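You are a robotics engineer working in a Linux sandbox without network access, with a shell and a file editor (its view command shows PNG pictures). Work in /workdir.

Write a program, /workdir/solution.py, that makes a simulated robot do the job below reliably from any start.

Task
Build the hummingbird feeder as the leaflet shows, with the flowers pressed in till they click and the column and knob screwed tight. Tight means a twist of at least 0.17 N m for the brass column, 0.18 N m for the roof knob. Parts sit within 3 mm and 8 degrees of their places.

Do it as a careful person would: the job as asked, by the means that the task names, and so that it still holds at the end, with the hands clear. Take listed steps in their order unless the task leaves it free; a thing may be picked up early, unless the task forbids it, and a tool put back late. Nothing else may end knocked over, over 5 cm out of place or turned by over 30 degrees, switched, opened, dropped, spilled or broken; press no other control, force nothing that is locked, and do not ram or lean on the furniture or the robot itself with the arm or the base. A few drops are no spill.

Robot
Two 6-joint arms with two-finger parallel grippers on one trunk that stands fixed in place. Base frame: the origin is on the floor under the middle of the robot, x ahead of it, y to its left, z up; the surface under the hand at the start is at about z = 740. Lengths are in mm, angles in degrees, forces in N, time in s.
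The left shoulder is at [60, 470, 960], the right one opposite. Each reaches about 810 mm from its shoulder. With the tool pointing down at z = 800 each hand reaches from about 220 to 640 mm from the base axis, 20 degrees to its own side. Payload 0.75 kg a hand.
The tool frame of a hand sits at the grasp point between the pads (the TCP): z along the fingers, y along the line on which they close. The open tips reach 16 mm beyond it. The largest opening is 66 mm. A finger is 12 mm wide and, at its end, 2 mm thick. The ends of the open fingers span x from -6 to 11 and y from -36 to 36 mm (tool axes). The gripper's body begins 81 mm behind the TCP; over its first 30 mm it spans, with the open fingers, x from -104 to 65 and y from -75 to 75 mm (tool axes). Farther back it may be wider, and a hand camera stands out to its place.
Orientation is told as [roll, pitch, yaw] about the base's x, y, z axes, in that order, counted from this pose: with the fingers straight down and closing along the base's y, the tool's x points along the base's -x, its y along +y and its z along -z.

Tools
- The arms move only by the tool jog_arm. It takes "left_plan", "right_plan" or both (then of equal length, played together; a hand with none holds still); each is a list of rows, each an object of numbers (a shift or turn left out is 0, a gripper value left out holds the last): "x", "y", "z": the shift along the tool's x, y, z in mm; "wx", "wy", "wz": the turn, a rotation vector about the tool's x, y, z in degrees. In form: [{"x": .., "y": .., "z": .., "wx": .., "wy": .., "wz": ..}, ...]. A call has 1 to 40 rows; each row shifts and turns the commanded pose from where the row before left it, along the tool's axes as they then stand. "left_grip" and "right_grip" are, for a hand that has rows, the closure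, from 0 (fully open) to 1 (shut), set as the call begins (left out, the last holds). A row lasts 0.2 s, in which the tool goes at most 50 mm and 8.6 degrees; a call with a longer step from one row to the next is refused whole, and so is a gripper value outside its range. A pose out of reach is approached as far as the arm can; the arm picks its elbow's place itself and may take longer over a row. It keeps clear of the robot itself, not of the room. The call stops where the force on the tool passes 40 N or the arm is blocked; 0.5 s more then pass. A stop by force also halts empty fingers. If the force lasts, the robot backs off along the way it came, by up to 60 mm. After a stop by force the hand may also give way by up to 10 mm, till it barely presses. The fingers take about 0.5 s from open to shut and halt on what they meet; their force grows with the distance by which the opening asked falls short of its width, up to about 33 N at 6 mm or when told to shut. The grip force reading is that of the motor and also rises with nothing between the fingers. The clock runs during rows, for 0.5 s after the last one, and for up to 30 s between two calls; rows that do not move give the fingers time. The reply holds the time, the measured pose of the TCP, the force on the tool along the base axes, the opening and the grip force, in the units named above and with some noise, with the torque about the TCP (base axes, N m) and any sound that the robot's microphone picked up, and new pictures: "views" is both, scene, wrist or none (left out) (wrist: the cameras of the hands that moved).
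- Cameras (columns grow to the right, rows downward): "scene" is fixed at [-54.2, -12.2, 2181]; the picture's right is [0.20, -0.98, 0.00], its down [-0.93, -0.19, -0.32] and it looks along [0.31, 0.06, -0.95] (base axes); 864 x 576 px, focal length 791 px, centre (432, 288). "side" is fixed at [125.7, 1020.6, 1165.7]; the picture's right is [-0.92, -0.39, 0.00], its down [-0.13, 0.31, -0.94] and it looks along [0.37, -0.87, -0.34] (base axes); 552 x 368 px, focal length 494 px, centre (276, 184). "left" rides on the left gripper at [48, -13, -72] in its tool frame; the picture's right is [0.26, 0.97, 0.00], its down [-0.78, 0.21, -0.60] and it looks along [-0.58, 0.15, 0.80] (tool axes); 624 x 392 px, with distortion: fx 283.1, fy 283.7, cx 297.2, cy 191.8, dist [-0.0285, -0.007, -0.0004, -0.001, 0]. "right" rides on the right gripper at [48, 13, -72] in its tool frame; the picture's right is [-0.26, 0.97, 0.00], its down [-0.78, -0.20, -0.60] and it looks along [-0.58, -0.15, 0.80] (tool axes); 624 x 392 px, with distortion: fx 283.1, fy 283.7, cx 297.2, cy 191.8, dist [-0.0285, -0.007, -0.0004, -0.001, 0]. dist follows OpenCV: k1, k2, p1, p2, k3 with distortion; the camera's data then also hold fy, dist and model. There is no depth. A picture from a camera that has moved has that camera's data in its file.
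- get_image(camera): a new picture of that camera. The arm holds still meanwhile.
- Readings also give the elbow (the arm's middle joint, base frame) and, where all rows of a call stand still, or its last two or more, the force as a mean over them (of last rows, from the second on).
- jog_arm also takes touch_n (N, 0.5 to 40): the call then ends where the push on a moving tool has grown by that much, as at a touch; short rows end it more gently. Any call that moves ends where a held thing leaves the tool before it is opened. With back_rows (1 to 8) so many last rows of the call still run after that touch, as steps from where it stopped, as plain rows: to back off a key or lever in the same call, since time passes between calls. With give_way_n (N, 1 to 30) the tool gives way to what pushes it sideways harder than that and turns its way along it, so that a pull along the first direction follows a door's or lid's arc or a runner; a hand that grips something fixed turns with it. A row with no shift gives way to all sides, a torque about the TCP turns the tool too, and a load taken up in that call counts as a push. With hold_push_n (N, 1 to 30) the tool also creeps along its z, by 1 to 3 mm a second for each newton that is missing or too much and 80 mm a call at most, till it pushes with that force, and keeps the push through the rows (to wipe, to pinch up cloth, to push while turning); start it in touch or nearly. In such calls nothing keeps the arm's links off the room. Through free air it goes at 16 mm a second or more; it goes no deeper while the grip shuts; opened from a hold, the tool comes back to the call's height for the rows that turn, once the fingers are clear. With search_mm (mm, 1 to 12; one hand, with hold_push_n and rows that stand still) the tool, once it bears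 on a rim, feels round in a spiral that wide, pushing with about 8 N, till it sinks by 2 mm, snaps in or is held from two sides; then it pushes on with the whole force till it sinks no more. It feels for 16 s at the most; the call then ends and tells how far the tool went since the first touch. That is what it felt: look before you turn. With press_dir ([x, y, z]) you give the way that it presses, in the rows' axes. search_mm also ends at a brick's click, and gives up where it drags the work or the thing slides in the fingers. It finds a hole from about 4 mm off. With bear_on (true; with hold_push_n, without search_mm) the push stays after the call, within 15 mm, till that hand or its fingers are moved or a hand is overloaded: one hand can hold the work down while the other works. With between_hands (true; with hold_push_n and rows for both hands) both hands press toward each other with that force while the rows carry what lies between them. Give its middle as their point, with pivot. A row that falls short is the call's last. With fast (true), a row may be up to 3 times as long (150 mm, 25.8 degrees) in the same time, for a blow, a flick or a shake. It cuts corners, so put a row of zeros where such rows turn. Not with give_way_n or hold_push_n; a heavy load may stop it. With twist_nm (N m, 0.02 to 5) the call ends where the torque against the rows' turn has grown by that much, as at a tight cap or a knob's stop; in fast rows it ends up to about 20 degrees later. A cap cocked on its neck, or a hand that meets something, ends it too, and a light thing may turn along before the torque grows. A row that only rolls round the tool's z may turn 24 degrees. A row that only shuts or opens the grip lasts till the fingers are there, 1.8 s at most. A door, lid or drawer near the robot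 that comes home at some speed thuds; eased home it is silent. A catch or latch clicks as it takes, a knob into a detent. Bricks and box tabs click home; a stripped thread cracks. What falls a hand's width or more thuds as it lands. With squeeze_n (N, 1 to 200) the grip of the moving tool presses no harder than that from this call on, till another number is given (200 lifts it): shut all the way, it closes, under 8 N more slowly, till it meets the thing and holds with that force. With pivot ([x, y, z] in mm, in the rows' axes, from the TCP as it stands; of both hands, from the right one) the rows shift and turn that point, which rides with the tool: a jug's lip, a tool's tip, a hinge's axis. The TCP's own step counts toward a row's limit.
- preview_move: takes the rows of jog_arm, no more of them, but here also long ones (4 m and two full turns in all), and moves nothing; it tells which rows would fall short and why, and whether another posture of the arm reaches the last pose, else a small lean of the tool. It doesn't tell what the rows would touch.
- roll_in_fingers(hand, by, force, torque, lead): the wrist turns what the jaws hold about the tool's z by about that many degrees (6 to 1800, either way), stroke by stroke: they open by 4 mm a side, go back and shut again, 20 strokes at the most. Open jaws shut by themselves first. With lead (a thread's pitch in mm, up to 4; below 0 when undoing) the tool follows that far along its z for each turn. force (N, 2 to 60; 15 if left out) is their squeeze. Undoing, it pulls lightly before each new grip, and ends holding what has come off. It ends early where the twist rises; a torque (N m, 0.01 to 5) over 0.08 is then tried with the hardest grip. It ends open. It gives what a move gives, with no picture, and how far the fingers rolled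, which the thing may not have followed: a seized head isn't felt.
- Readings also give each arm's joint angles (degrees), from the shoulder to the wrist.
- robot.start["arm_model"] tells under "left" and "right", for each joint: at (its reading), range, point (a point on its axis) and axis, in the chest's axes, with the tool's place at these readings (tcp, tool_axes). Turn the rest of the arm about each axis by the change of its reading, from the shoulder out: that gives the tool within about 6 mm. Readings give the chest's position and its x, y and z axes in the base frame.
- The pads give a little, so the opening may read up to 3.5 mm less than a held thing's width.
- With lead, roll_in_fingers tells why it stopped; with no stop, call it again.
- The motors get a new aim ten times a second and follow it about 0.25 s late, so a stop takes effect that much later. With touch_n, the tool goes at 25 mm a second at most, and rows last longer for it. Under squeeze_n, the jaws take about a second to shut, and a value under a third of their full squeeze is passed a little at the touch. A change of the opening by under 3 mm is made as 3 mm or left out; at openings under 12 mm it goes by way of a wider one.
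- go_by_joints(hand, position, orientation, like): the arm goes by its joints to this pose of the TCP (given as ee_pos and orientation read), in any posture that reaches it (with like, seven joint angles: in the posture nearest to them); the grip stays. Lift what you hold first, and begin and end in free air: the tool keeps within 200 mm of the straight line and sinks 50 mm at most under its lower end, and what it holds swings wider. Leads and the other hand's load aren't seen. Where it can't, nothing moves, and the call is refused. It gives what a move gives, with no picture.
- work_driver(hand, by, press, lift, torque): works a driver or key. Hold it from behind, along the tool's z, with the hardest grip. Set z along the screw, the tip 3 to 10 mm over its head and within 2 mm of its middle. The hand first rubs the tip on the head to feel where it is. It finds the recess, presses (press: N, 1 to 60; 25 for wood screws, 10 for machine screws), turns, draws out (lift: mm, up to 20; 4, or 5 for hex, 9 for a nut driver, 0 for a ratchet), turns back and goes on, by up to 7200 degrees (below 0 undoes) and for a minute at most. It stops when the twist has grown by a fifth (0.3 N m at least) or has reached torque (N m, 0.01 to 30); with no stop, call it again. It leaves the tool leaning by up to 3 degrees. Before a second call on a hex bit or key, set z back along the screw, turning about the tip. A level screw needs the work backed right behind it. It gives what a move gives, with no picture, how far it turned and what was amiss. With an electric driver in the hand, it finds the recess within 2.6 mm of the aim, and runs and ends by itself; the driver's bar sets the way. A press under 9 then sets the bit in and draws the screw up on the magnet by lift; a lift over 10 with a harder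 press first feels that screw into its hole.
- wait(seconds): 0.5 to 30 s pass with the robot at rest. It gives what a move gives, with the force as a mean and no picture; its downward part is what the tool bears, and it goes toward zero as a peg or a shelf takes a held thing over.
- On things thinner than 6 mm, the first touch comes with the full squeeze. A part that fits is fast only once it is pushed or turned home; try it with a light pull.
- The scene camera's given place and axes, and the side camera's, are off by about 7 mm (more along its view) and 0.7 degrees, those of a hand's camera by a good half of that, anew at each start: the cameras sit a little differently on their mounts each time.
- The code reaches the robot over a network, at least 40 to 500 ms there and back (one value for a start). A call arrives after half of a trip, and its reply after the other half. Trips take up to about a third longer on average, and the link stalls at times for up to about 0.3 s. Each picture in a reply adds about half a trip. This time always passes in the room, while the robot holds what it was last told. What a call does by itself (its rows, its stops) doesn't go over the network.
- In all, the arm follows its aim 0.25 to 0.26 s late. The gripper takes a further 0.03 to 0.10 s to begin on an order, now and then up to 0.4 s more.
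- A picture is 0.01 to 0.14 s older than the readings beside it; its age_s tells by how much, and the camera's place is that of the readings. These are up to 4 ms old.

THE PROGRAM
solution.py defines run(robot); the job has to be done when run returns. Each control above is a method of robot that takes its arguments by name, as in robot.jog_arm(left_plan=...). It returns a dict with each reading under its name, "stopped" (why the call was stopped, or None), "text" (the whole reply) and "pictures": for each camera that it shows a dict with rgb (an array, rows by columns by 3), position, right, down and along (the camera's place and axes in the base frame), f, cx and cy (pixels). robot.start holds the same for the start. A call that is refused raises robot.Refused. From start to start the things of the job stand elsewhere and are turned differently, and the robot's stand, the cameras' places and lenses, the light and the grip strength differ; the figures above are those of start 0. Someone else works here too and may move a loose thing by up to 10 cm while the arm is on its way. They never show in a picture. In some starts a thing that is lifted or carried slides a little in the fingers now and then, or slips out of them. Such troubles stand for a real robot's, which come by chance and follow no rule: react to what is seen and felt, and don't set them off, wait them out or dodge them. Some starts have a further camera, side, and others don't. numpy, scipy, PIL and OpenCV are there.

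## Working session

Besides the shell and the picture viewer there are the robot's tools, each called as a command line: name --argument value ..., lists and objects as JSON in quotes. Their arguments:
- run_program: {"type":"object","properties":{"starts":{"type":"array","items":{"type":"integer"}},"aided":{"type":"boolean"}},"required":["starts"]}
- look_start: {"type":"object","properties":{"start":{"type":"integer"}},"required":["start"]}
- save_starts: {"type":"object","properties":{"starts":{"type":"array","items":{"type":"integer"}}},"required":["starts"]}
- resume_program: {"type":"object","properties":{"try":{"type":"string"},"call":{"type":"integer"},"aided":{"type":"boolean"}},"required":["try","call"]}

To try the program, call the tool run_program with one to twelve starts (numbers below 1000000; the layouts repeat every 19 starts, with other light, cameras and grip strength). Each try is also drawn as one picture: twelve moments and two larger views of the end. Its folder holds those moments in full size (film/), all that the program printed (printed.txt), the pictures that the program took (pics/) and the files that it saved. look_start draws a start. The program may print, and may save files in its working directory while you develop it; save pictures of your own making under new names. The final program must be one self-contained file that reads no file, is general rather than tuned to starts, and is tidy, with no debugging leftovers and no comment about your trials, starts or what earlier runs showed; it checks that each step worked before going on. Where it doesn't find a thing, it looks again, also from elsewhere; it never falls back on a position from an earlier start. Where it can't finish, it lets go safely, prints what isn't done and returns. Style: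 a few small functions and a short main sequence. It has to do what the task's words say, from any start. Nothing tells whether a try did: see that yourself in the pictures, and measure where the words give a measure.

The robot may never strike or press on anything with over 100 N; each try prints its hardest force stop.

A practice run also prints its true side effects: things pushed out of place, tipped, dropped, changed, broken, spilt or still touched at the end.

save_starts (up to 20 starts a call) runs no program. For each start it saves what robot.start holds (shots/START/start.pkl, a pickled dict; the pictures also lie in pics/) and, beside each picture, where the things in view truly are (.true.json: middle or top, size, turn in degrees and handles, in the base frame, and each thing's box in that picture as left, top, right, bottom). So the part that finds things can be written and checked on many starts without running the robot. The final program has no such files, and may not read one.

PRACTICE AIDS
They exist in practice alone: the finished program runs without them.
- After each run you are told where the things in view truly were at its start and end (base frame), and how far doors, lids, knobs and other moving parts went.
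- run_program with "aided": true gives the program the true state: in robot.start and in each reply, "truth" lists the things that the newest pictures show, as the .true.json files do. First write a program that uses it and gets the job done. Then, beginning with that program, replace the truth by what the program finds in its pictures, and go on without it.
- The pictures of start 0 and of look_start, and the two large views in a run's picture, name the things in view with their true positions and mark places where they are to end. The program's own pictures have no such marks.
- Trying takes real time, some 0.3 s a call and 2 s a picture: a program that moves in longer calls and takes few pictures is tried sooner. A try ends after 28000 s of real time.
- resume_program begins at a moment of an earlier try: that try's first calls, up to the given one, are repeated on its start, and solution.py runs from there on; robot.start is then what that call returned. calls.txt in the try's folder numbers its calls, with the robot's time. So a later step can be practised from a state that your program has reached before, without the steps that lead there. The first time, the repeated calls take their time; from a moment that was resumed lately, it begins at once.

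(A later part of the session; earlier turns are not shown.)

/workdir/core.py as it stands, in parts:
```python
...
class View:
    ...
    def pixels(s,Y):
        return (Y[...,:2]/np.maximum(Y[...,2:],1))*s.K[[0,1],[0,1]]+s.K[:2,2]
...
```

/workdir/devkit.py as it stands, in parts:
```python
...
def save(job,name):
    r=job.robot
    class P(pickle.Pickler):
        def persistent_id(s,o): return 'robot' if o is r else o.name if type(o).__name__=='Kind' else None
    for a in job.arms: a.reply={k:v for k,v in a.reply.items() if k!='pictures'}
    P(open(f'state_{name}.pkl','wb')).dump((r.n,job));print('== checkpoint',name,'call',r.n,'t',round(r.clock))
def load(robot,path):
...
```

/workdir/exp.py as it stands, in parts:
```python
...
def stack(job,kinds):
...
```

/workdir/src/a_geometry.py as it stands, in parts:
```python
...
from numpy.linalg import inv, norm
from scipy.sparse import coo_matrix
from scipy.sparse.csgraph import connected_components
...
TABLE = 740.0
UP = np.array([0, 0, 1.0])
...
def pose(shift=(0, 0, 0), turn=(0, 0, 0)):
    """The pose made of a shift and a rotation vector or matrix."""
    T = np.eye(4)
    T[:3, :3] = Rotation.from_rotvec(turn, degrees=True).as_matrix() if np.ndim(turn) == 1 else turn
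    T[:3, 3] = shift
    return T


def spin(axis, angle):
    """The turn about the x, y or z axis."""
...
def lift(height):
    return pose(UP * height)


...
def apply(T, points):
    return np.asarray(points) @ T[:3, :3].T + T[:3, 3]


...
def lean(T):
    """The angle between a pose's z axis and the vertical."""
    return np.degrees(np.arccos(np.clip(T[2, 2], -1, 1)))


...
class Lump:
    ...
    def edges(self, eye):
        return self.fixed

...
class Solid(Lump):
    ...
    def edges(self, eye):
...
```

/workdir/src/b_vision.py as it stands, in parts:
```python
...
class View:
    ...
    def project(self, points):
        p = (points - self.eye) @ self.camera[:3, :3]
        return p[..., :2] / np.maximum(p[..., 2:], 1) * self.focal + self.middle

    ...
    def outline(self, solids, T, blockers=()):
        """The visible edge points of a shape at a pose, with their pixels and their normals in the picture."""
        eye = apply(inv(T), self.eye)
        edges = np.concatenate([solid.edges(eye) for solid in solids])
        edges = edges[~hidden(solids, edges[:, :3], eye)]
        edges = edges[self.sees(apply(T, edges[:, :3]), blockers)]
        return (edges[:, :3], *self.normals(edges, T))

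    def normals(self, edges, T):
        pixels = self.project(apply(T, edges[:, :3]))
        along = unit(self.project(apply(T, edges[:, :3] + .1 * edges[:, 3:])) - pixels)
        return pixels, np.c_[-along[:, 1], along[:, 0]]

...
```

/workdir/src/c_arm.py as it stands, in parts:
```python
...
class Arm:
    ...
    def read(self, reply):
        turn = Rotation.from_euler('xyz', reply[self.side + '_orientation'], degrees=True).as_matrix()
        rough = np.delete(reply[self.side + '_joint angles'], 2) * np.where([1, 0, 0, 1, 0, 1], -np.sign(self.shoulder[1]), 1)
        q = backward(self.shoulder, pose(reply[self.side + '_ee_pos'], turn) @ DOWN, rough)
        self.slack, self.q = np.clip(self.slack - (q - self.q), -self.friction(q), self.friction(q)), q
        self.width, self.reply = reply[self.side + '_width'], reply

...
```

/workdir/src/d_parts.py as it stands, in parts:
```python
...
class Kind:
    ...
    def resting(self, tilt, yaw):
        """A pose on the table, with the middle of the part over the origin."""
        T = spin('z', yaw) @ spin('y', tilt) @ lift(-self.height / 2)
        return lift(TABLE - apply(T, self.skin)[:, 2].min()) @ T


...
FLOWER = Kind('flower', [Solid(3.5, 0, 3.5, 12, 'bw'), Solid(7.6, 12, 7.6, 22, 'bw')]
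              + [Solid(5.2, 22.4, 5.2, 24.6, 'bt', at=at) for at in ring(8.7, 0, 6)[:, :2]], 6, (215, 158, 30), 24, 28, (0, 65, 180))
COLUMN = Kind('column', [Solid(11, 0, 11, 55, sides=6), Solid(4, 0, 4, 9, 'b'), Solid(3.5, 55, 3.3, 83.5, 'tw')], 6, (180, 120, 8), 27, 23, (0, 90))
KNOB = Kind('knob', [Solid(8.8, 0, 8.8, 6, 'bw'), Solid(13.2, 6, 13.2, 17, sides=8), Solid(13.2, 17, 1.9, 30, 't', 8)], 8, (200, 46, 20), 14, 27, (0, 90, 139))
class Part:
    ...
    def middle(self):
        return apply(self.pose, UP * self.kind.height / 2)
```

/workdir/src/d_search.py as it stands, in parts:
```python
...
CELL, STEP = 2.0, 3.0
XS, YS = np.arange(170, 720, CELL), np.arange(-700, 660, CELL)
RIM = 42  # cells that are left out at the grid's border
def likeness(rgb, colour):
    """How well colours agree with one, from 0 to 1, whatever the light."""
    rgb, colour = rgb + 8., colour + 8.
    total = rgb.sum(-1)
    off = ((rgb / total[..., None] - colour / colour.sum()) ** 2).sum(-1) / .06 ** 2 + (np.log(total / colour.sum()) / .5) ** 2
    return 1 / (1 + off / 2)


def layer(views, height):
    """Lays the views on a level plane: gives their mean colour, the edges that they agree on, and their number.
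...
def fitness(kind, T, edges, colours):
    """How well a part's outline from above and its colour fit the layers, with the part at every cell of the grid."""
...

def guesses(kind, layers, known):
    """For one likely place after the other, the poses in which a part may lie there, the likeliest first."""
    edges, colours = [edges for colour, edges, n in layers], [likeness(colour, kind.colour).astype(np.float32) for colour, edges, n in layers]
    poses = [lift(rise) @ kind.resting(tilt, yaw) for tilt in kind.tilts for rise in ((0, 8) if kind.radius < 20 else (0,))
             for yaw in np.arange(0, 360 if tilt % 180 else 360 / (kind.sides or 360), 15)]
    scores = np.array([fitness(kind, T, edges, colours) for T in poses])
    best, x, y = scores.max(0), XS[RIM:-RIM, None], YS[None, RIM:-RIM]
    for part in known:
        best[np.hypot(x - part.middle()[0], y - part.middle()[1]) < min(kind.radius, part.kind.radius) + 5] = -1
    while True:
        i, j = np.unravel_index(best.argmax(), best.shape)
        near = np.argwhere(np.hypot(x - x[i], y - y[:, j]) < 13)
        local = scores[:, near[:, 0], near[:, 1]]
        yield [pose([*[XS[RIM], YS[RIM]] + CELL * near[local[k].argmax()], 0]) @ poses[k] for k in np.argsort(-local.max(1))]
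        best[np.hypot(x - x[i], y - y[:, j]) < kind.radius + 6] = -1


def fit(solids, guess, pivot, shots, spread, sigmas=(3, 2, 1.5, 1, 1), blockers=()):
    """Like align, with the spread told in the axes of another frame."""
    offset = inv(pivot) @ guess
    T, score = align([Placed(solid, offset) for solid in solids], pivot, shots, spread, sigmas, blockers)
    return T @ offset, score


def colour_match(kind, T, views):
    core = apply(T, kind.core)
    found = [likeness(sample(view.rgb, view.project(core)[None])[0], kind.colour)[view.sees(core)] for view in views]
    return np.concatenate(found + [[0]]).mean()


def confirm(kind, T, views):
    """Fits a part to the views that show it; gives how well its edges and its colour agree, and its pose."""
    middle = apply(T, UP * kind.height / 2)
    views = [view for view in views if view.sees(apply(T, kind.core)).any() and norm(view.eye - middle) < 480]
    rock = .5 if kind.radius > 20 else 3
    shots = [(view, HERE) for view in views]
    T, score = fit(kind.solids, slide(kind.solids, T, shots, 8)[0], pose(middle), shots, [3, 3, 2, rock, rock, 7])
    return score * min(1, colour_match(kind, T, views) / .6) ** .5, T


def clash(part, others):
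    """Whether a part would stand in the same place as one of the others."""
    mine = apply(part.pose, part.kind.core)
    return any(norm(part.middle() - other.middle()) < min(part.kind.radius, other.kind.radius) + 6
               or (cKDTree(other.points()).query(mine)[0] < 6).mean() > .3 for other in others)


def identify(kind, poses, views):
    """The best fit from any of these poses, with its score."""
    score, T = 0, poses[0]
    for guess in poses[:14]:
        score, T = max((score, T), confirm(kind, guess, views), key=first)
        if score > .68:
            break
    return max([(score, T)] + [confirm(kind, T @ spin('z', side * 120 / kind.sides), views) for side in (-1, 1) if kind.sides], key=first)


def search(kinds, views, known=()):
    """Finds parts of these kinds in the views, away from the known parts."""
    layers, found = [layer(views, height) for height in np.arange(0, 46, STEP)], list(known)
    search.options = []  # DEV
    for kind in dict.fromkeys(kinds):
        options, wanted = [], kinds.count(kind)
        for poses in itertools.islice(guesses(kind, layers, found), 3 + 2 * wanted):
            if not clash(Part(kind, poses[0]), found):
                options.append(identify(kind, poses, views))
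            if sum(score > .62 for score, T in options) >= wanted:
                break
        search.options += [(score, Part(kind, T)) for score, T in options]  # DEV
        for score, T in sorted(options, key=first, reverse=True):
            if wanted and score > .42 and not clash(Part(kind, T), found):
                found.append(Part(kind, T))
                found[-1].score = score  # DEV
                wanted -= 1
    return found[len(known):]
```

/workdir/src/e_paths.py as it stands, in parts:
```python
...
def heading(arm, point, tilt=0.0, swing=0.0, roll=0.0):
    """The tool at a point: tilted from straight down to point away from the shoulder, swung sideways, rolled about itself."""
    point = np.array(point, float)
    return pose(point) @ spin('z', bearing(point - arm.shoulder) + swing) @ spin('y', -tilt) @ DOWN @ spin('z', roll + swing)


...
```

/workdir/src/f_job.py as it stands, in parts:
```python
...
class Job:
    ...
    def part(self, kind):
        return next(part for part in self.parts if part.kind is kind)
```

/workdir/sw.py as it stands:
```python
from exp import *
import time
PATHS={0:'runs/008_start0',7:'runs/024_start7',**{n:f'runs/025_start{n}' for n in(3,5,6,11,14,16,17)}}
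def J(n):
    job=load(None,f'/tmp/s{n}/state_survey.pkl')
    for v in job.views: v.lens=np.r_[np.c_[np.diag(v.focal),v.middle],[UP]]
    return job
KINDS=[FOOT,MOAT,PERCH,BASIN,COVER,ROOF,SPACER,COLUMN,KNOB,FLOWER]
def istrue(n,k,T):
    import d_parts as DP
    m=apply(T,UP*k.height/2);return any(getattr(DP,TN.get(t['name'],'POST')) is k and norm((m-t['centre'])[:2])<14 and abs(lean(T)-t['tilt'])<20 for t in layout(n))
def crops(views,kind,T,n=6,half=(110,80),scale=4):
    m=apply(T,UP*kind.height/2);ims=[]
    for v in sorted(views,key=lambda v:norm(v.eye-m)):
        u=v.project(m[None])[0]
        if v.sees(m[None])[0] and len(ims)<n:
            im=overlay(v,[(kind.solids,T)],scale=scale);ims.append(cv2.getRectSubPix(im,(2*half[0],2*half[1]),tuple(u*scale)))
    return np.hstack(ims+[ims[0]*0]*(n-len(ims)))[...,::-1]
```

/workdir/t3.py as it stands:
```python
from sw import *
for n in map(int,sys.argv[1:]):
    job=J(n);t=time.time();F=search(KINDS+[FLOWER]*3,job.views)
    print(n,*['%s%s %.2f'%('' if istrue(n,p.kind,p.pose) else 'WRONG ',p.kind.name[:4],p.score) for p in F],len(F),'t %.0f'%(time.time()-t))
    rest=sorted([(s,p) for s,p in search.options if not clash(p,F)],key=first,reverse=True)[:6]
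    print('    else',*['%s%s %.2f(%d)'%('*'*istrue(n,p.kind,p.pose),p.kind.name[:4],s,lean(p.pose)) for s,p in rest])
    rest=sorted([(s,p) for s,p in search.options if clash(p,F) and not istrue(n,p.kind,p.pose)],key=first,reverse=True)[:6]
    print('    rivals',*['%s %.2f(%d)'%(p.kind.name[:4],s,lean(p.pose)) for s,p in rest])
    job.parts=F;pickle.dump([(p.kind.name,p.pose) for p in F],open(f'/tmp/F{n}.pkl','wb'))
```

View /workdir/v/m.png

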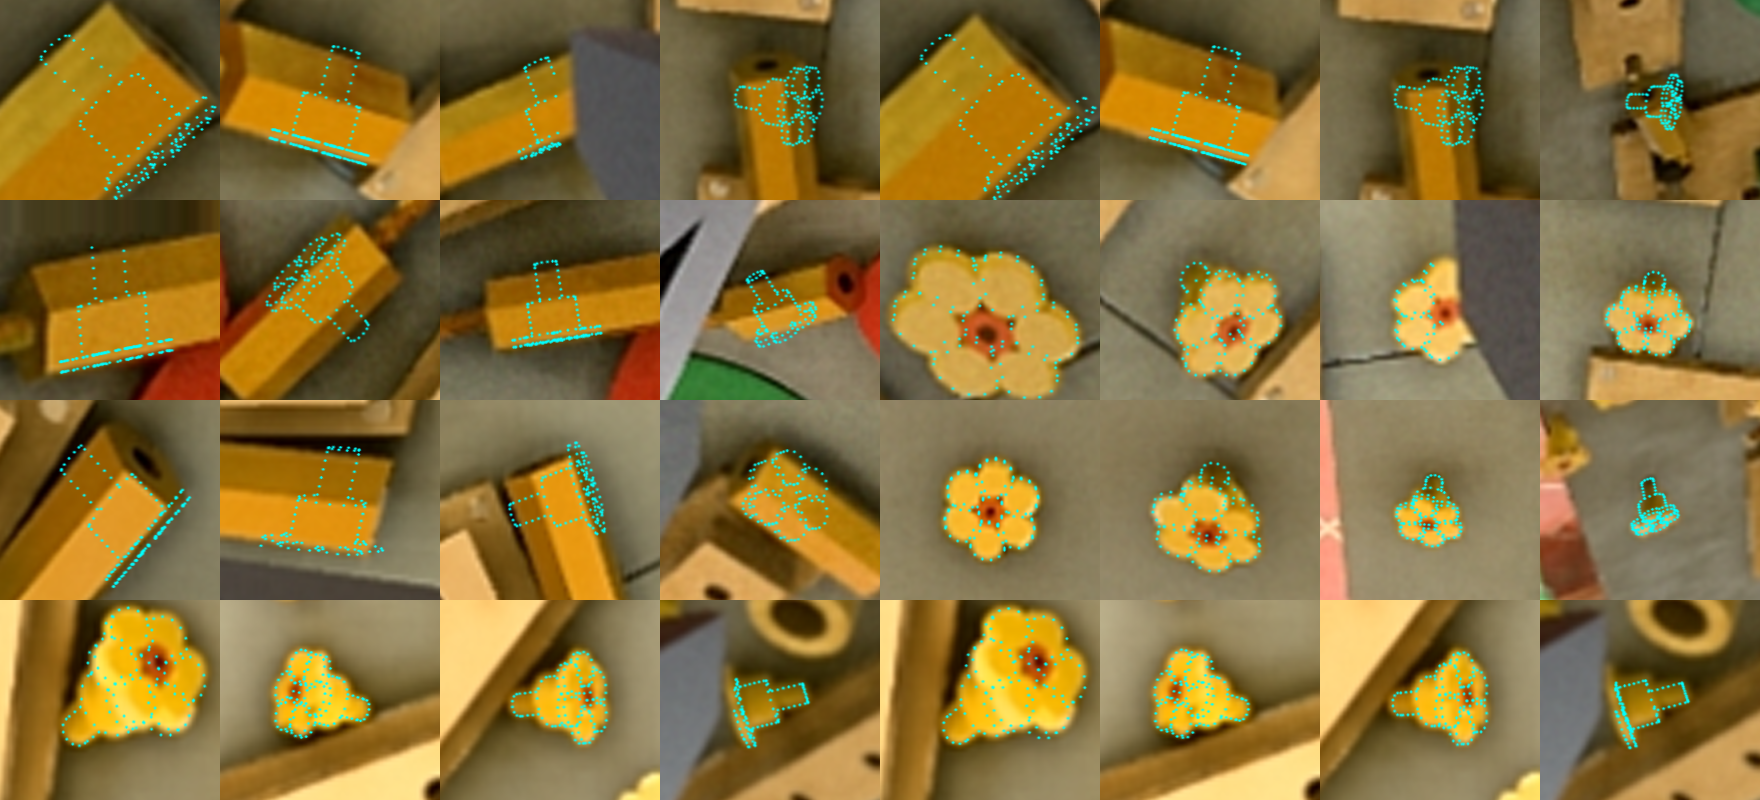

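```bash
cd /workdir; python3 - <<'E'
s=open('src/d_search.py').read()
s=s.replace("""    for part in known:
        best[np.hypot(x - part.middle()[0], y - part.middle()[1]) < min(kind.radius, part.kind.radius) + 5] = -1
    while True:
""","""    for _ in range(60):
""")
s=s.replace("def guesses(kind, layers, known):","def guesses(kind, layers):")
s=s.replace("""        for poses in itertools.islice(guesses(kind, layers, found), 3 + 2 * wanted):
            if not clash(Part(kind, poses[0]), found):
                options.append(identify(kind, poses, views))
            if sum(score > .62 for score, T in options) >= wanted:
                break
""","""        for poses in guesses(kind, layers):
            if not clash(Part(kind, poses[0]), found + [Part(kind, T) for score, T in options if score > .55]):
                options.append(identify(kind, poses, views))
            if sum(score > .6 for score, T in options) >= wanted or len(options) > 3 + 2 * wanted:
                break
""")
a=s.index("def clash");b=s.index("def identify")
s=s[:a]+'''def clash(part, others):
    """Whether a part would lie in the same place as one of the others."""
    inner = [apply(thing.pose, np.r_[thing.kind.core, np.outer(np.linspace(.1, .9, 7), UP * thing.kind.height)]) for thing in (part, *others)]
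    return any(cKDTree(points).query(inner[0])[0].min() < 8 or norm(part.middle() - other.middle()) < other.kind.radius
               for other, points in zip(others, inner[1:]))


'''+s[b:]
open('src/d_search.py','w').write(s)
E
python3 t3.py 17 3 14 0 7 > /tmp/o1 & python3 t3.py 5 16 11 6 > /tmp/o5; wait; cat /tmp/o1 /tmp/o5 | grep -v rivals
```

```text
17 foot 0.71 ant  0.65 perc 0.70 basi 0.84 cove 0.88 roof 0.80 spac 0.87 colu 0.75 knob 0.75 flow 0.73 flow 0.70 flow 0.69 WRONG flow 0.49 13 t 20
    else flow 0.45(60) flow 0.45(69) flow 0.44(69) flow 0.42(69) flow 0.40(63) flow 0.40(63)
3 foot 0.62 ant  0.58 perc 0.77 basi 0.79 cove 0.86 roof 0.77 spac 0.83 colu 0.72 knob 0.69 flow 0.67 flow 0.66 flow 0.61 WRONG flow 0.43 13 t 27
    else flow 0.42(75) flow 0.37(60) flow 0.36(63) flow 0.35(59) flow 0.33(67) flow 0.32(60)
14 foot 0.69 ant  0.66 perc 0.77 basi 0.85 cove 0.89 roof 0.82 spac 0.85 colu 0.71 knob 0.72 flow 0.73 flow 0.72 flow 0.71 flow 0.70 13 t 13
    else
0 foot 0.67 ant  0.58 perc 0.73 basi 0.79 cove 0.86 roof 0.77 spac 0.80 colu 0.72 knob 0.72 flow 0.69 flow 0.68 flow 0.68 flow 0.66 13 t 16
    else
7 foot 0.63 ant  0.68 perc 0.71 basi 0.82 cove 0.82 roof 0.75 spac 0.82 colu 0.72 knob 0.72 flow 0.68 flow 0.68 flow 0.66 flow 0.63 13 t 13
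    else
5 foot 0.63 ant  0.67 perc 0.63 basi 0.74 cove 0.84 roof 0.75 spac 0.79 colu 0.70 knob 0.68 flow 0.71 flow 0.70 flow 0.68 flow 0.58 13 t 21
    else flow 0.43(65) flow 0.36(64) flow 0.33(68) flow 0.31(62) flow 0.30(60) flow 0.27(67)
16 foot 0.71 ant  0.72 perc 0.78 basi 0.90 cove 0.87 roof 0.82 spac 0.84 colu 0.78 knob 0.73 flow 0.71 flow 0.68 flow 0.56 flow 0.55 13 t 19
    else flow 0.43(66) flow 0.43(67) flow 0.42(65) flow 0.39(67) flow 0.36(66) flow 0.35(62)
11 foot 0.68 ant  0.62 perc 0.73 basi 0.81 cove 0.81 roof 0.73 spac 0.80 colu 0.72 knob 0.68 flow 0.66 flow 0.65 flow 0.62 flow 0.60 13 t 24
    else flow 0.40(65) flow 0.40(65) flow 0.39(79) flow 0.37(64) flow 0.35(59) flow 0.35(68)
6 foot 0.68 ant  0.69 perc 0.81 basi 0.84 cove 0.89 roof 0.80 spac 0.83 colu 0.79 knob 0.71 flow 0.68 flow 0.65 flow 0.62 WRONG flow 0.45 13 t 21
    else flow 0.43(66) flow 0.43(58) flow 0.38(59) flow 0.38(59) flow 0.36(65) flow 0.35(66)
```

```bash
cd /workdir; python3 - <<'E'
s=open('src/b_vision.py').read()
s=s.replace("""        return (edges[:, :3], *self.normals(edges, T))
""","""        pixels, normals = self.normals(edges, T)
        apart = np.unique(pixels // 4 @ [1, 1000], return_index=True)[1]
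        return edges[apart, :3], pixels[apart], normals[apart]
""")
open('src/b_vision.py','w').write(s)
E
cat > t4.py <<'E'
from sw import *
KN={k.name:k for k in KINDS}
rows=[]
for n,xy in ((17,(416,-403)),(3,(513,-367)),(6,(300,-444)),(16,(375,-416))):
    job=J(n);F=[Part(KN[k],T) for k,T in pickle.load(open(f'/tmp/F{n}.pkl','rb')) if k!='flower']
    L=[layer(job.views,h) for h in np.arange(0,46,STEP)]
    G=[g for g in guesses(FLOWER,L) if not clash(Part(FLOWER,g[0]),F)]
    i=[i for i,g in enumerate(G) if norm(apply(g[0],13*UP)[:2]-xy)<22];print(n,i,len(G),[round(lean(G[k][0])) for k in i])
    s,T=identify(FLOWER,G[i[0]] if i else [pose([*xy,748])],job.views);print(round(s,2),T[:3,3],round(lean(T)),round(colour_match(FLOWER,T,job.views),2));rows.append(crops(job.views,FLOWER,T,7,(130,110),4))
cv2.imwrite('v/m.png',np.vstack(rows))
E
python3 t4.py
```

```text
17 [14, 33] 49 [0, 65]
0.7 [ 420.63 -399.54  750.51] 2 0.77
3 [20] 49 [0]
0.52 [ 509.23 -371.68  743.15] 4 0.54
6 [24] 50 [0]
0.5 [ 298.46 -442.59  740.68] 1 0.33
16 [2] 48 [0]
0.56 [ 369.01 -417.92  741.17] 1 0.43
```

View /workdir/v/m.png

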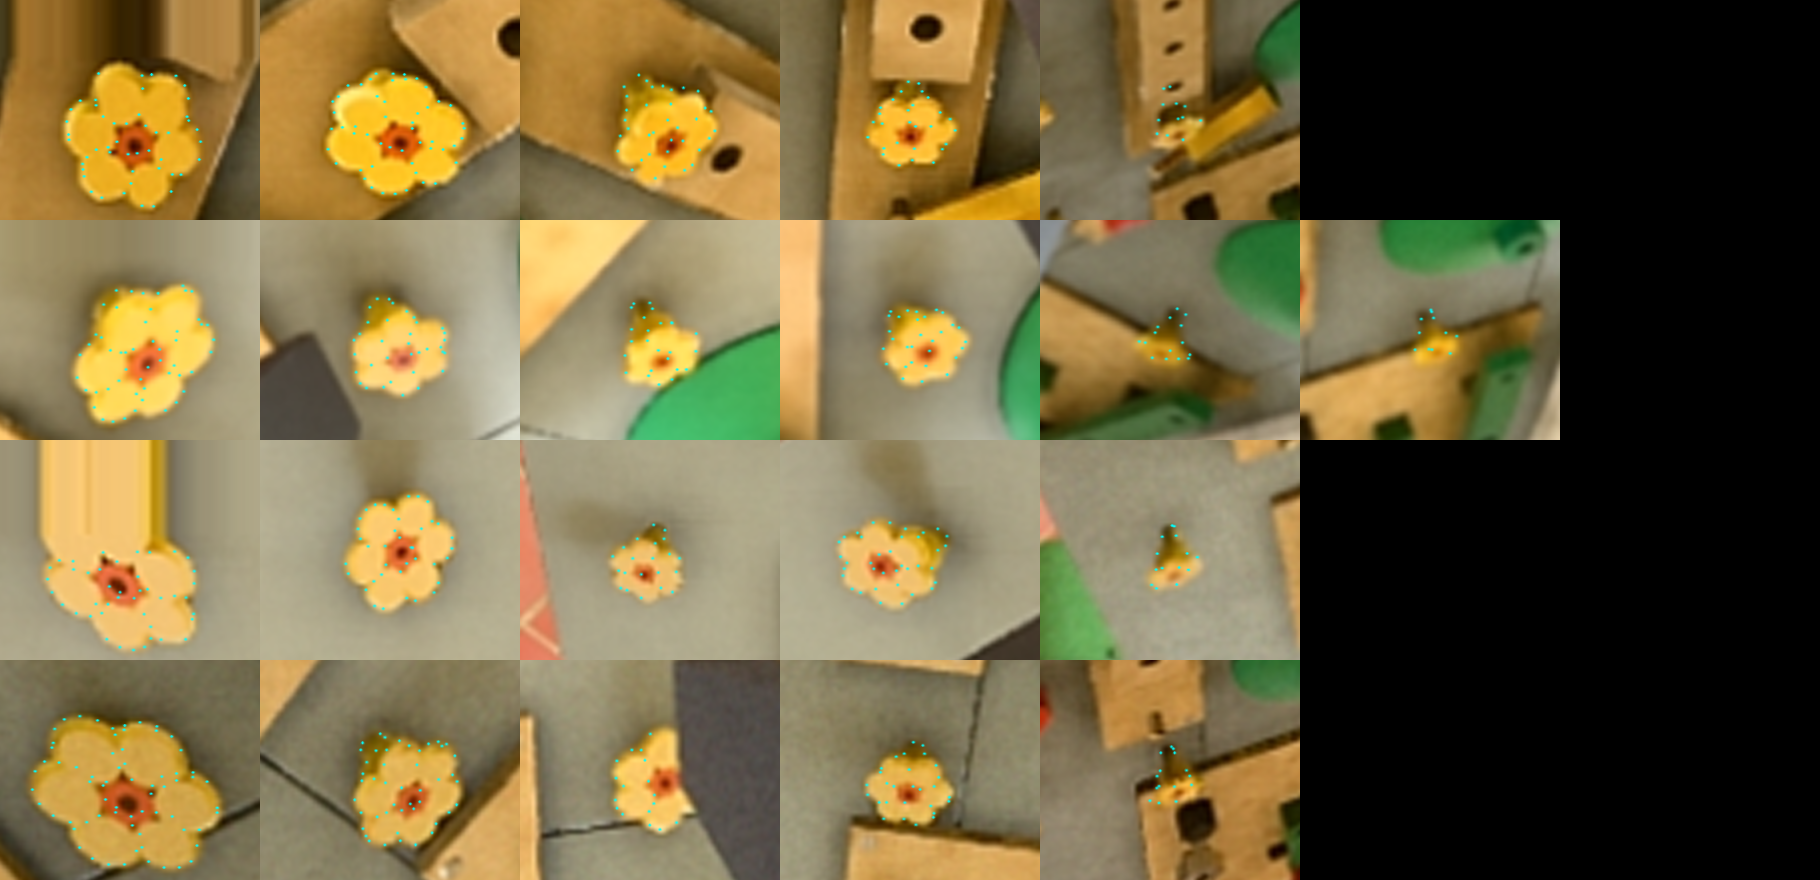

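```bash
cd /workdir; python3 - <<'E'
s=open('src/d_search.py').read()
s=s.replace("def guesses(kind, layers):","def guesses(kind, tilt, layers):")
s=s.replace("for tilt in kind.tilts for rise in","for rise in")
s=s.replace("colour_match(kind, T, views) / .6)","colour_match(kind, T, views) / .45)")
a=s.index("def identify")
s=s[:a]+'''def identify(kind, poses, views):
    """The best fit from any of these poses, with its score."""
    score, T = max((confirm(kind, guess, views) for guess in poses[:3 + len(poses) // 6]), key=first)
    return max([(score, T)] + [confirm(kind, T @ spin('z', side * 120 / kind.sides), views) for side in (-1, 1) if kind.sides], key=first)


def search(kinds, views, known=()):
    """Finds parts of these kinds in the views, away from the known parts."""
    layers, found = [layer(views, height) for height in np.arange(0, 46, STEP)], list(known)
    search.options = []  # DEV
    for kind in dict.fromkeys(kinds):
        options, wanted = [], kinds.count(kind)
        for tilt in kind.tilts:
            sure = lambda: [Part(kind, T) for score, T in options if score > .6]
            places = (poses for poses in guesses(kind, tilt, layers) if not clash(Part(kind, poses[0]), found + sure()))
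            for poses in itertools.islice(places, 3 + wanted):
                if len(sure()) < wanted:
                    options.append(identify(kind, poses, views))
        search.options += [(score, Part(kind, T)) for score, T in options]  # DEV
        for score, T in sorted(options, key=first, reverse=True):
            if wanted and score > .45 and not clash(Part(kind, T), found):
                found.append(Part(kind, T))
                found[-1].score = score  # DEV
                wanted -= 1
    return found[len(known):]
'''
open('src/d_search.py','w').write(s)
s=open('src/d_parts.py').read()
s=s.replace("27, 23, (0, 90))","27, 23, (90, 0))").replace("(215, 158, 30)","(225, 168, 42)")
open('src/d_parts.py','w').write(s)
E
python3 t3.py 17 3 14 0 7 > /tmp/o1 & python3 t3.py 5 16 11 6 > /tmp/o5; wait; cat /tmp/o1 /tmp/o5 | grep -v rivals
```

```text
17 foot 0.73 ant  0.74 perc 0.76 basi 0.83 cove 0.89 roof 0.81 spac 0.87 colu 0.77 knob 0.80 flow 0.73 flow 0.70 flow 0.70 flow 0.69 13 t 17
    else
3 foot 0.63 ant  0.67 perc 0.79 basi 0.79 cove 0.88 roof 0.79 spac 0.83 colu 0.73 knob 0.77 flow 0.71 flow 0.70 flow 0.70 flow 0.64 13 t 18
    else flow 0.29(3) flow 0.27(1) flow 0.26(1)
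14 foot 0.72 ant  0.74 perc 0.79 basi 0.85 cove 0.72 roof 0.83 spac 0.85 colu 0.72 knob 0.78 flow 0.74 flow 0.74 flow 0.73 flow 0.72 13 t 16
    else
0 foot 0.68 ant  0.69 perc 0.77 basi 0.80 cove 0.87 roof 0.80 spac 0.79 colu 0.76 knob 0.77 flow 0.71 flow 0.70 flow 0.69 flow 0.69 13 t 15
    else
7 foot 0.65 ant  0.73 perc 0.77 basi 0.81 cove 0.82 roof 0.76 spac 0.81 colu 0.75 knob 0.77 flow 0.72 flow 0.72 flow 0.68 flow 0.64 13 t 15
    else
5 foot 0.64 ant  0.70 perc 0.68 basi 0.74 cove 0.85 roof 0.79 spac 0.79 colu 0.69 knob 0.75 flow 0.73 flow 0.68 flow 0.68 WRONG flow 0.54 13 t 25
    else flow 0.41(66) flow 0.39(66) flow 0.38(177) flow 0.36(176) flow 0.33(65) flow 0.33(178)
16 foot 0.72 ant  0.82 perc 0.82 basi 0.90 cove 0.87 roof 0.82 spac 0.86 colu 0.78 knob 0.78 flow 0.73 flow 0.72 flow 0.70 flow 0.69 13 t 17
    else
11 foot 0.67 ant  0.72 perc 0.73 basi 0.82 cove 0.82 roof 0.76 spac 0.78 colu 0.74 knob 0.75 flow 0.68 flow 0.65 flow 0.64 flow 0.60 13 t 15
    else
6 foot 0.68 ant  0.79 perc 0.81 basi 0.85 cove 0.90 roof 0.81 spac 0.82 colu 0.74 knob 0.78 flow 0.73 flow 0.70 flow 0.69 flow 0.64 13 t 15
    else
```

```bash
cd /workdir; python3 - <<'E'
s=open('src/d_search.py').read()
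a=s.index("def guesses");b=s.index("def fit(")
s=s[:a]+'''def guesses(kind, layers, count, taken):
    """Likely places of a part that aren't taken, some for each way it can lie; for each place, the poses to try there."""
    edges, colours = [edges for colour, edges, n in layers], [likeness(colour, kind.colour).astype(np.float32) for colour, edges, n in layers]
    groups = [[lift(rise) @ kind.resting(tilt, yaw) for rise in ((0, 8) if kind.radius < 20 else (0,))
               for yaw in np.arange(0, 360 if tilt % 180 else 360 / (kind.sides or 360), 15)] for tilt in kind.tilts]
    scores = [np.array([fitness(kind, T, edges, colours) for T in poses]) for poses in groups]
    cells = np.stack(np.meshgrid(XS[RIM:-RIM], YS[RIM:-RIM], 0, indexing='ij'), -1)[:, :, 0]

    def tries(near):
        return [pose(cells[near][score[k][near].argmax()]) @ poses[k] for poses, score in zip(groups, scores)
                for k in np.argsort(-score[:, near].max(1))[:6]]

    def places(best):
        for _ in range(60):
            distance = norm(cells - cells.reshape(-1, 3)[best.argmax()], axis=2)
            best[distance < kind.radius + 6] = -1
            yield tries(distance < 13)

    for score in scores:
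        yield from itertools.islice((poses for poses in places(score.max(0)) if not clash(Part(kind, poses[0]), taken())), count)


'''+s[b:]
a=s.index("def identify")
s=s[:a]+'''def identify(kind, poses, views):
    """The best fit from any of these poses, with its score."""
    score, T = 0, poses[0]
    for k, guess in enumerate(poses):
        if k < 6 or score < .62:
            score, T = max((score, T), confirm(kind, guess, views), key=first)
    return max([(score, T)] + [confirm(kind, T @ spin('z', side * 120 / kind.sides), views) for side in (-1, 1) if kind.sides], key=first)


def search(kinds, views, known=()):
    """Finds parts of these kinds in the views, away from the known parts."""
    layers, found = [layer(views, height) for height in np.arange(0, 46, STEP)], list(known)
    search.options = []  # DEV
    for kind in dict.fromkeys(kinds):
        options, wanted = [], kinds.count(kind)
        for poses in guesses(kind, layers, 2 + wanted, lambda: found + [Part(kind, T) for score, T in options]):
            options.append(identify(kind, poses, views))
            if sum(score > .58 for score, T in options) >= wanted:
                break
        search.options += [(score, Part(kind, T)) for score, T in options]  # DEV
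        for score, T in sorted(options, key=first, reverse=True):
            if wanted and score > .45 and not clash(Part(kind, T), found):
                found.append(Part(kind, T))
                found[-1].score = score  # DEV
                wanted -= 1
    return found[len(known):]
'''
open('src/d_search.py','w').write(s)
E
python3 t3.py 17 3 14 0 7 > /tmp/o1 & python3 t3.py 5 16 11 6 > /tmp/o5; wait; cat /tmp/o1 /tmp/o5 | grep -v rivals | grep -v 'else$'
```

```text
17 foot 0.73 ant  0.74 perc 0.76 basi 0.83 cove 0.89 roof 0.81 spac 0.87 colu 0.77 knob 0.80 flow 0.73 flow 0.70 flow 0.70 flow 0.69 13 t 17
3 foot 0.63 ant  0.67 perc 0.79 basi 0.79 cove 0.88 roof 0.79 spac 0.83 colu 0.73 knob 0.77 flow 0.71 flow 0.70 flow 0.70 flow 0.64 13 t 18
14 foot 0.72 ant  0.74 perc 0.79 basi 0.85 cove 0.90 roof 0.83 spac 0.85 colu 0.72 knob 0.78 flow 0.74 flow 0.74 flow 0.73 flow 0.72 13 t 17
0 foot 0.69 ant  0.69 perc 0.77 basi 0.80 cove 0.87 roof 0.80 spac 0.79 colu 0.76 knob 0.77 flow 0.71 flow 0.70 flow 0.69 flow 0.69 13 t 17
7 foot 0.65 ant  0.73 perc 0.77 basi 0.81 cove 0.82 roof 0.76 spac 0.81 colu 0.75 knob 0.77 flow 0.72 flow 0.72 flow 0.68 flow 0.64 13 t 15
5 foot 0.64 ant  0.70 perc 0.68 basi 0.74 cove 0.85 roof 0.79 spac 0.79 colu 0.69 knob 0.75 flow 0.73 flow 0.69 flow 0.68 flow 0.64 13 t 17
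16 foot 0.72 ant  0.82 perc 0.82 basi 0.90 cove 0.87 roof 0.82 spac 0.86 colu 0.78 knob 0.78 flow 0.73 flow 0.72 flow 0.70 flow 0.69 13 t 17
11 foot 0.68 ant  0.72 perc 0.73 basi 0.82 cove 0.82 roof 0.76 spac 0.78 colu 0.74 knob 0.75 flow 0.68 flow 0.65 flow 0.64 flow 0.60 13 t 18
6 foot 0.68 ant  0.79 perc 0.81 basi 0.85 cove 0.90 roof 0.81 spac 0.82 colu 0.74 knob 0.78 flow 0.73 flow 0.70 flow 0.69 flow 0.64 13 t 17
```

```bash
cd /workdir; cat >> src/d_search.py <<'E'


def without(view, parts):
    """The view with these parts covered up."""
    clear = view.clear.copy()
    for part, solid in ((part, solid) for part in parts for solid in part.kind.solids):
        pixels = view.project(apply(part.pose, solid.skin))
        if np.abs(pixels).max() < 2000:
            cv2.fillConvexPoly(clear, cv2.convexHull(pixels.astype(np.int32)), 0)
    view = copy.copy(view)
    view.clear = cv2.erode(clear, np.ones((7, 7)))
    return view


def clutter(views, parts):
    """Points on the edges of whatever else stands on the table."""
    views, heights = [without(view, parts) for view in views], np.arange(-9, 100, STEP)
    strength = np.array([np.abs(cv2.blur(edges.real, (3, 3)) + 1j * cv2.blur(edges.imag, (3, 3))) * (count > 2.5) - 1 / np.maximum(count, 1)
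                         for colour, edges, count in (layer(views, height) for height in heights)], np.float32)
    np.save('/tmp/strength.npy', strength)  # DEV
    k, i, j = np.nonzero((strength > .25) & (strength >= maximum_filter(strength, (9, 1, 1))))
    points, strength, votes = np.c_[XS[i], YS[j], TABLE + heights[k]], strength[k, i, j], 0
    for view in views:
        u, v = np.clip(view.project(points), 0, view.size - 1).astype(int).T
        best = np.zeros_like(view.clear)
        np.maximum.at(best, (v, u), strength)
        votes = votes + view.clear[v, u] * np.where(strength > .85 * cv2.dilate(best, np.ones((3, 3)))[v, u], 1, -1.5)
    points = points[(votes >= 3) & (points[:, 2] > TABLE + 4)]
    return points[cKDTree(points).query_ball_point(points, 6, return_length=True) >= 7]
E
sed -i 's/^from scipy.sparse import coo_matrix/from scipy.ndimage import maximum_filter\nfrom scipy.sparse import coo_matrix/' src/a_geometry.py
cat >> sw.py <<'E'
KN={k.name:k for k in KINDS}
def found(n): return [Part(KN[k],T) for k,T in pickle.load(open(f'/tmp/F{n}.pkl','rb'))]
def topview(P,F,label=''):
    im=np.zeros((205,620),np.float32);P=P[np.argsort(P[:,2])];i=((640-P[:,0])/2).astype(int);j=((600-P[:,1])/2).astype(int);ok=(i>=0)&(i<205)&(j>=0)&(j<620)
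    im[i[ok],j[ok]]=P[ok,2]-TABLE
    im=cv2.applyColorMap(np.clip(im/80*255,0,255).astype(np.uint8),cv2.COLORMAP_TURBO)*(im>0)[...,None].astype(np.uint8)
    for p in F: cv2.polylines(im,[cv2.convexHull((([600,640]-p.points()[:,1::-1])/2).astype(np.int32))],True,(120,120,120))
    cv2.putText(im,label,(3,15),0,.6,(255,255,255));return im
E
cat > t4.py <<'E'
from sw import *
for n in map(int,sys.argv[1:]):
    job=J(n);t=time.time();P=clutter(job.views,found(n));print(n,len(P),time.time()-t);np.save(f'/tmp/C{n}.npy',P)
E
cat > t5.py <<'E'
from sw import *
ims=[topview(np.load(f'/tmp/C{n}.npy'),found(n),str(n)) for n in PATHS]
cv2.imwrite('v/m.png',np.vstack([np.hstack(ims[i:i+3]) for i in range(0,9,3)]))
E
python3 t4.py 17 3 14 0 7 > /tmp/o1 & python3 t4.py 5 16 11 6 > /tmp/o5; wait; cat /tmp/o1 /tmp/o5; python3 t5.py
```

```text
17 4718 13.690493106842041
3 7985 12.296935796737671
14 4079 12.492186069488525
0 6678 12.682950258255005
7 6320 10.127134799957275
5 6940 12.600715398788452
16 5853 12.159780025482178
11 5750 11.823042631149292
6 6654 13.122735261917114
```

View /workdir/v/m.png

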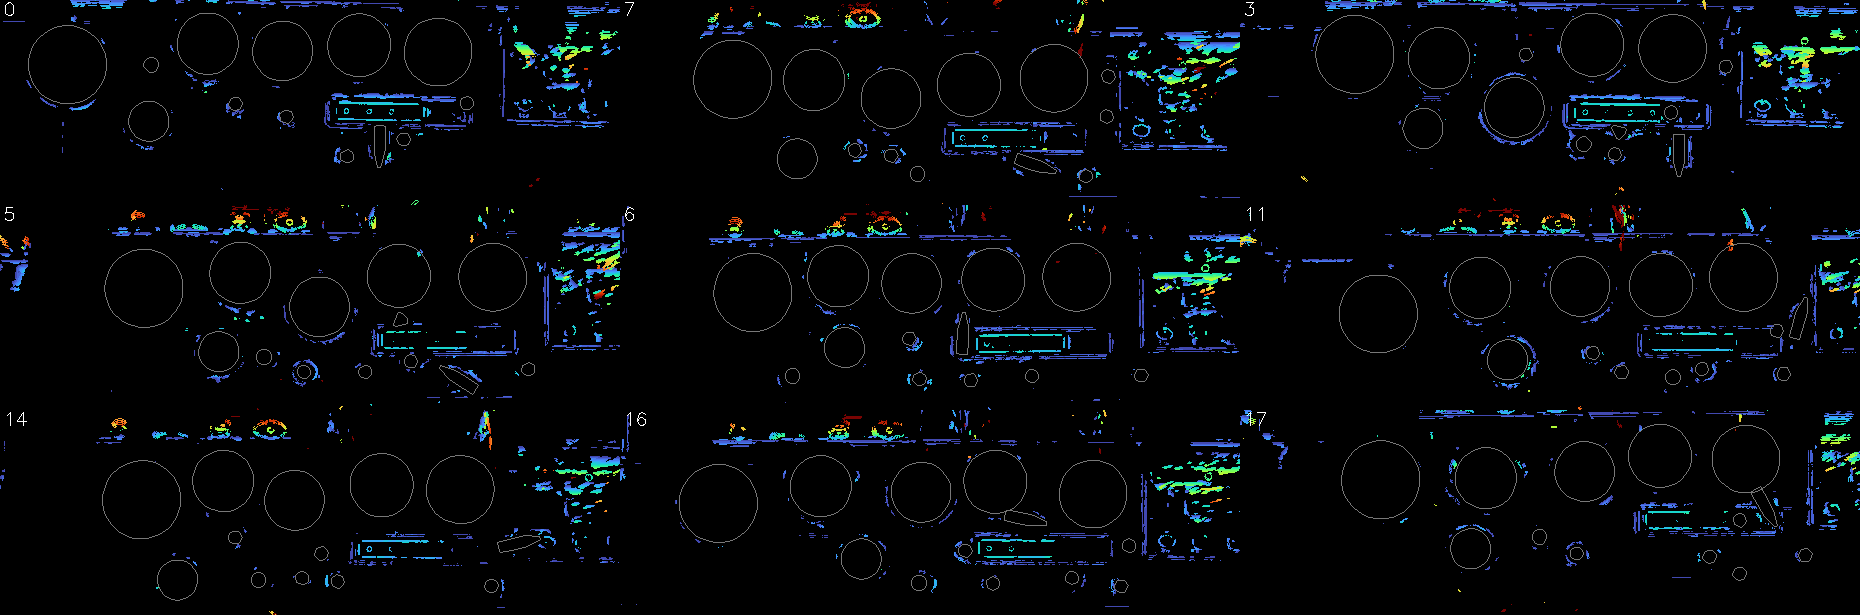

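```bash
cd /workdir
python3 - <<'E'
s=open('src/d_search.py').read()
a=s.index("def clutter")
s=s[:a]+'''def clutter(views, parts):
    """Points on whatever else stands on the table: edges that the views agree on, and patches of strong colour."""
    views, heights = [without(view, parts) for view in views], np.arange(-9, 100, STEP)
    strength = np.array([np.abs(cv2.blur(edges.real, (3, 3)) + 1j * cv2.blur(edges.imag, (3, 3))) * (count > 2.5) - 1 / np.maximum(count, 1)
                         for colour, edges, count in (layer(views, height) for height in heights)], np.float32)
    colour, edges, count = layer(views, 8)
    vivid = np.ptp(colour, axis=2) * (count > 1.5)
    vivid = cv2.morphologyEx(np.uint8(vivid > 42 + np.percentile(vivid[count > 3.5], 35)), cv2.MORPH_OPEN, np.ones((4, 4)))
    no_shadow = (heights[:, None, None] > 20) | (heights[:, None, None] > 9) & (vivid > 0)
    k, i, j = np.nonzero((strength > .25) & (strength >= maximum_filter(strength, (9, 1, 1))))
    points, kept, strength, votes = np.c_[XS[i], YS[j], TABLE + heights[k]], no_shadow[k, i, j], strength[k, i, j], 0
    for view in views:
        u, v = np.clip(view.project(points), 0, view.size - 1).astype(int).T
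        best = np.zeros_like(view.clear)
        np.maximum.at(best, (v, u), strength)
        votes = votes + view.clear[v, u] * np.where(strength > .85 * cv2.dilate(best, np.ones((3, 3)))[v, u], 1, -1.5)
    points, (i, j) = points[kept & (votes >= 3)], np.nonzero(vivid[::2, ::2])
    return np.r_[points[cKDTree(points).query_ball_point(points, 7, return_length=True) >= 7], np.c_[XS[2 * i], YS[2 * j], 0 * i + TABLE + 7]]
'''
open('src/d_search.py','w').write(s)
E
python3 t4.py 17 3 14 0 7 > /tmp/o1 & python3 t4.py 5 16 11 6 > /tmp/o5; wait; python3 t5.py
```

```text
(no output)
```

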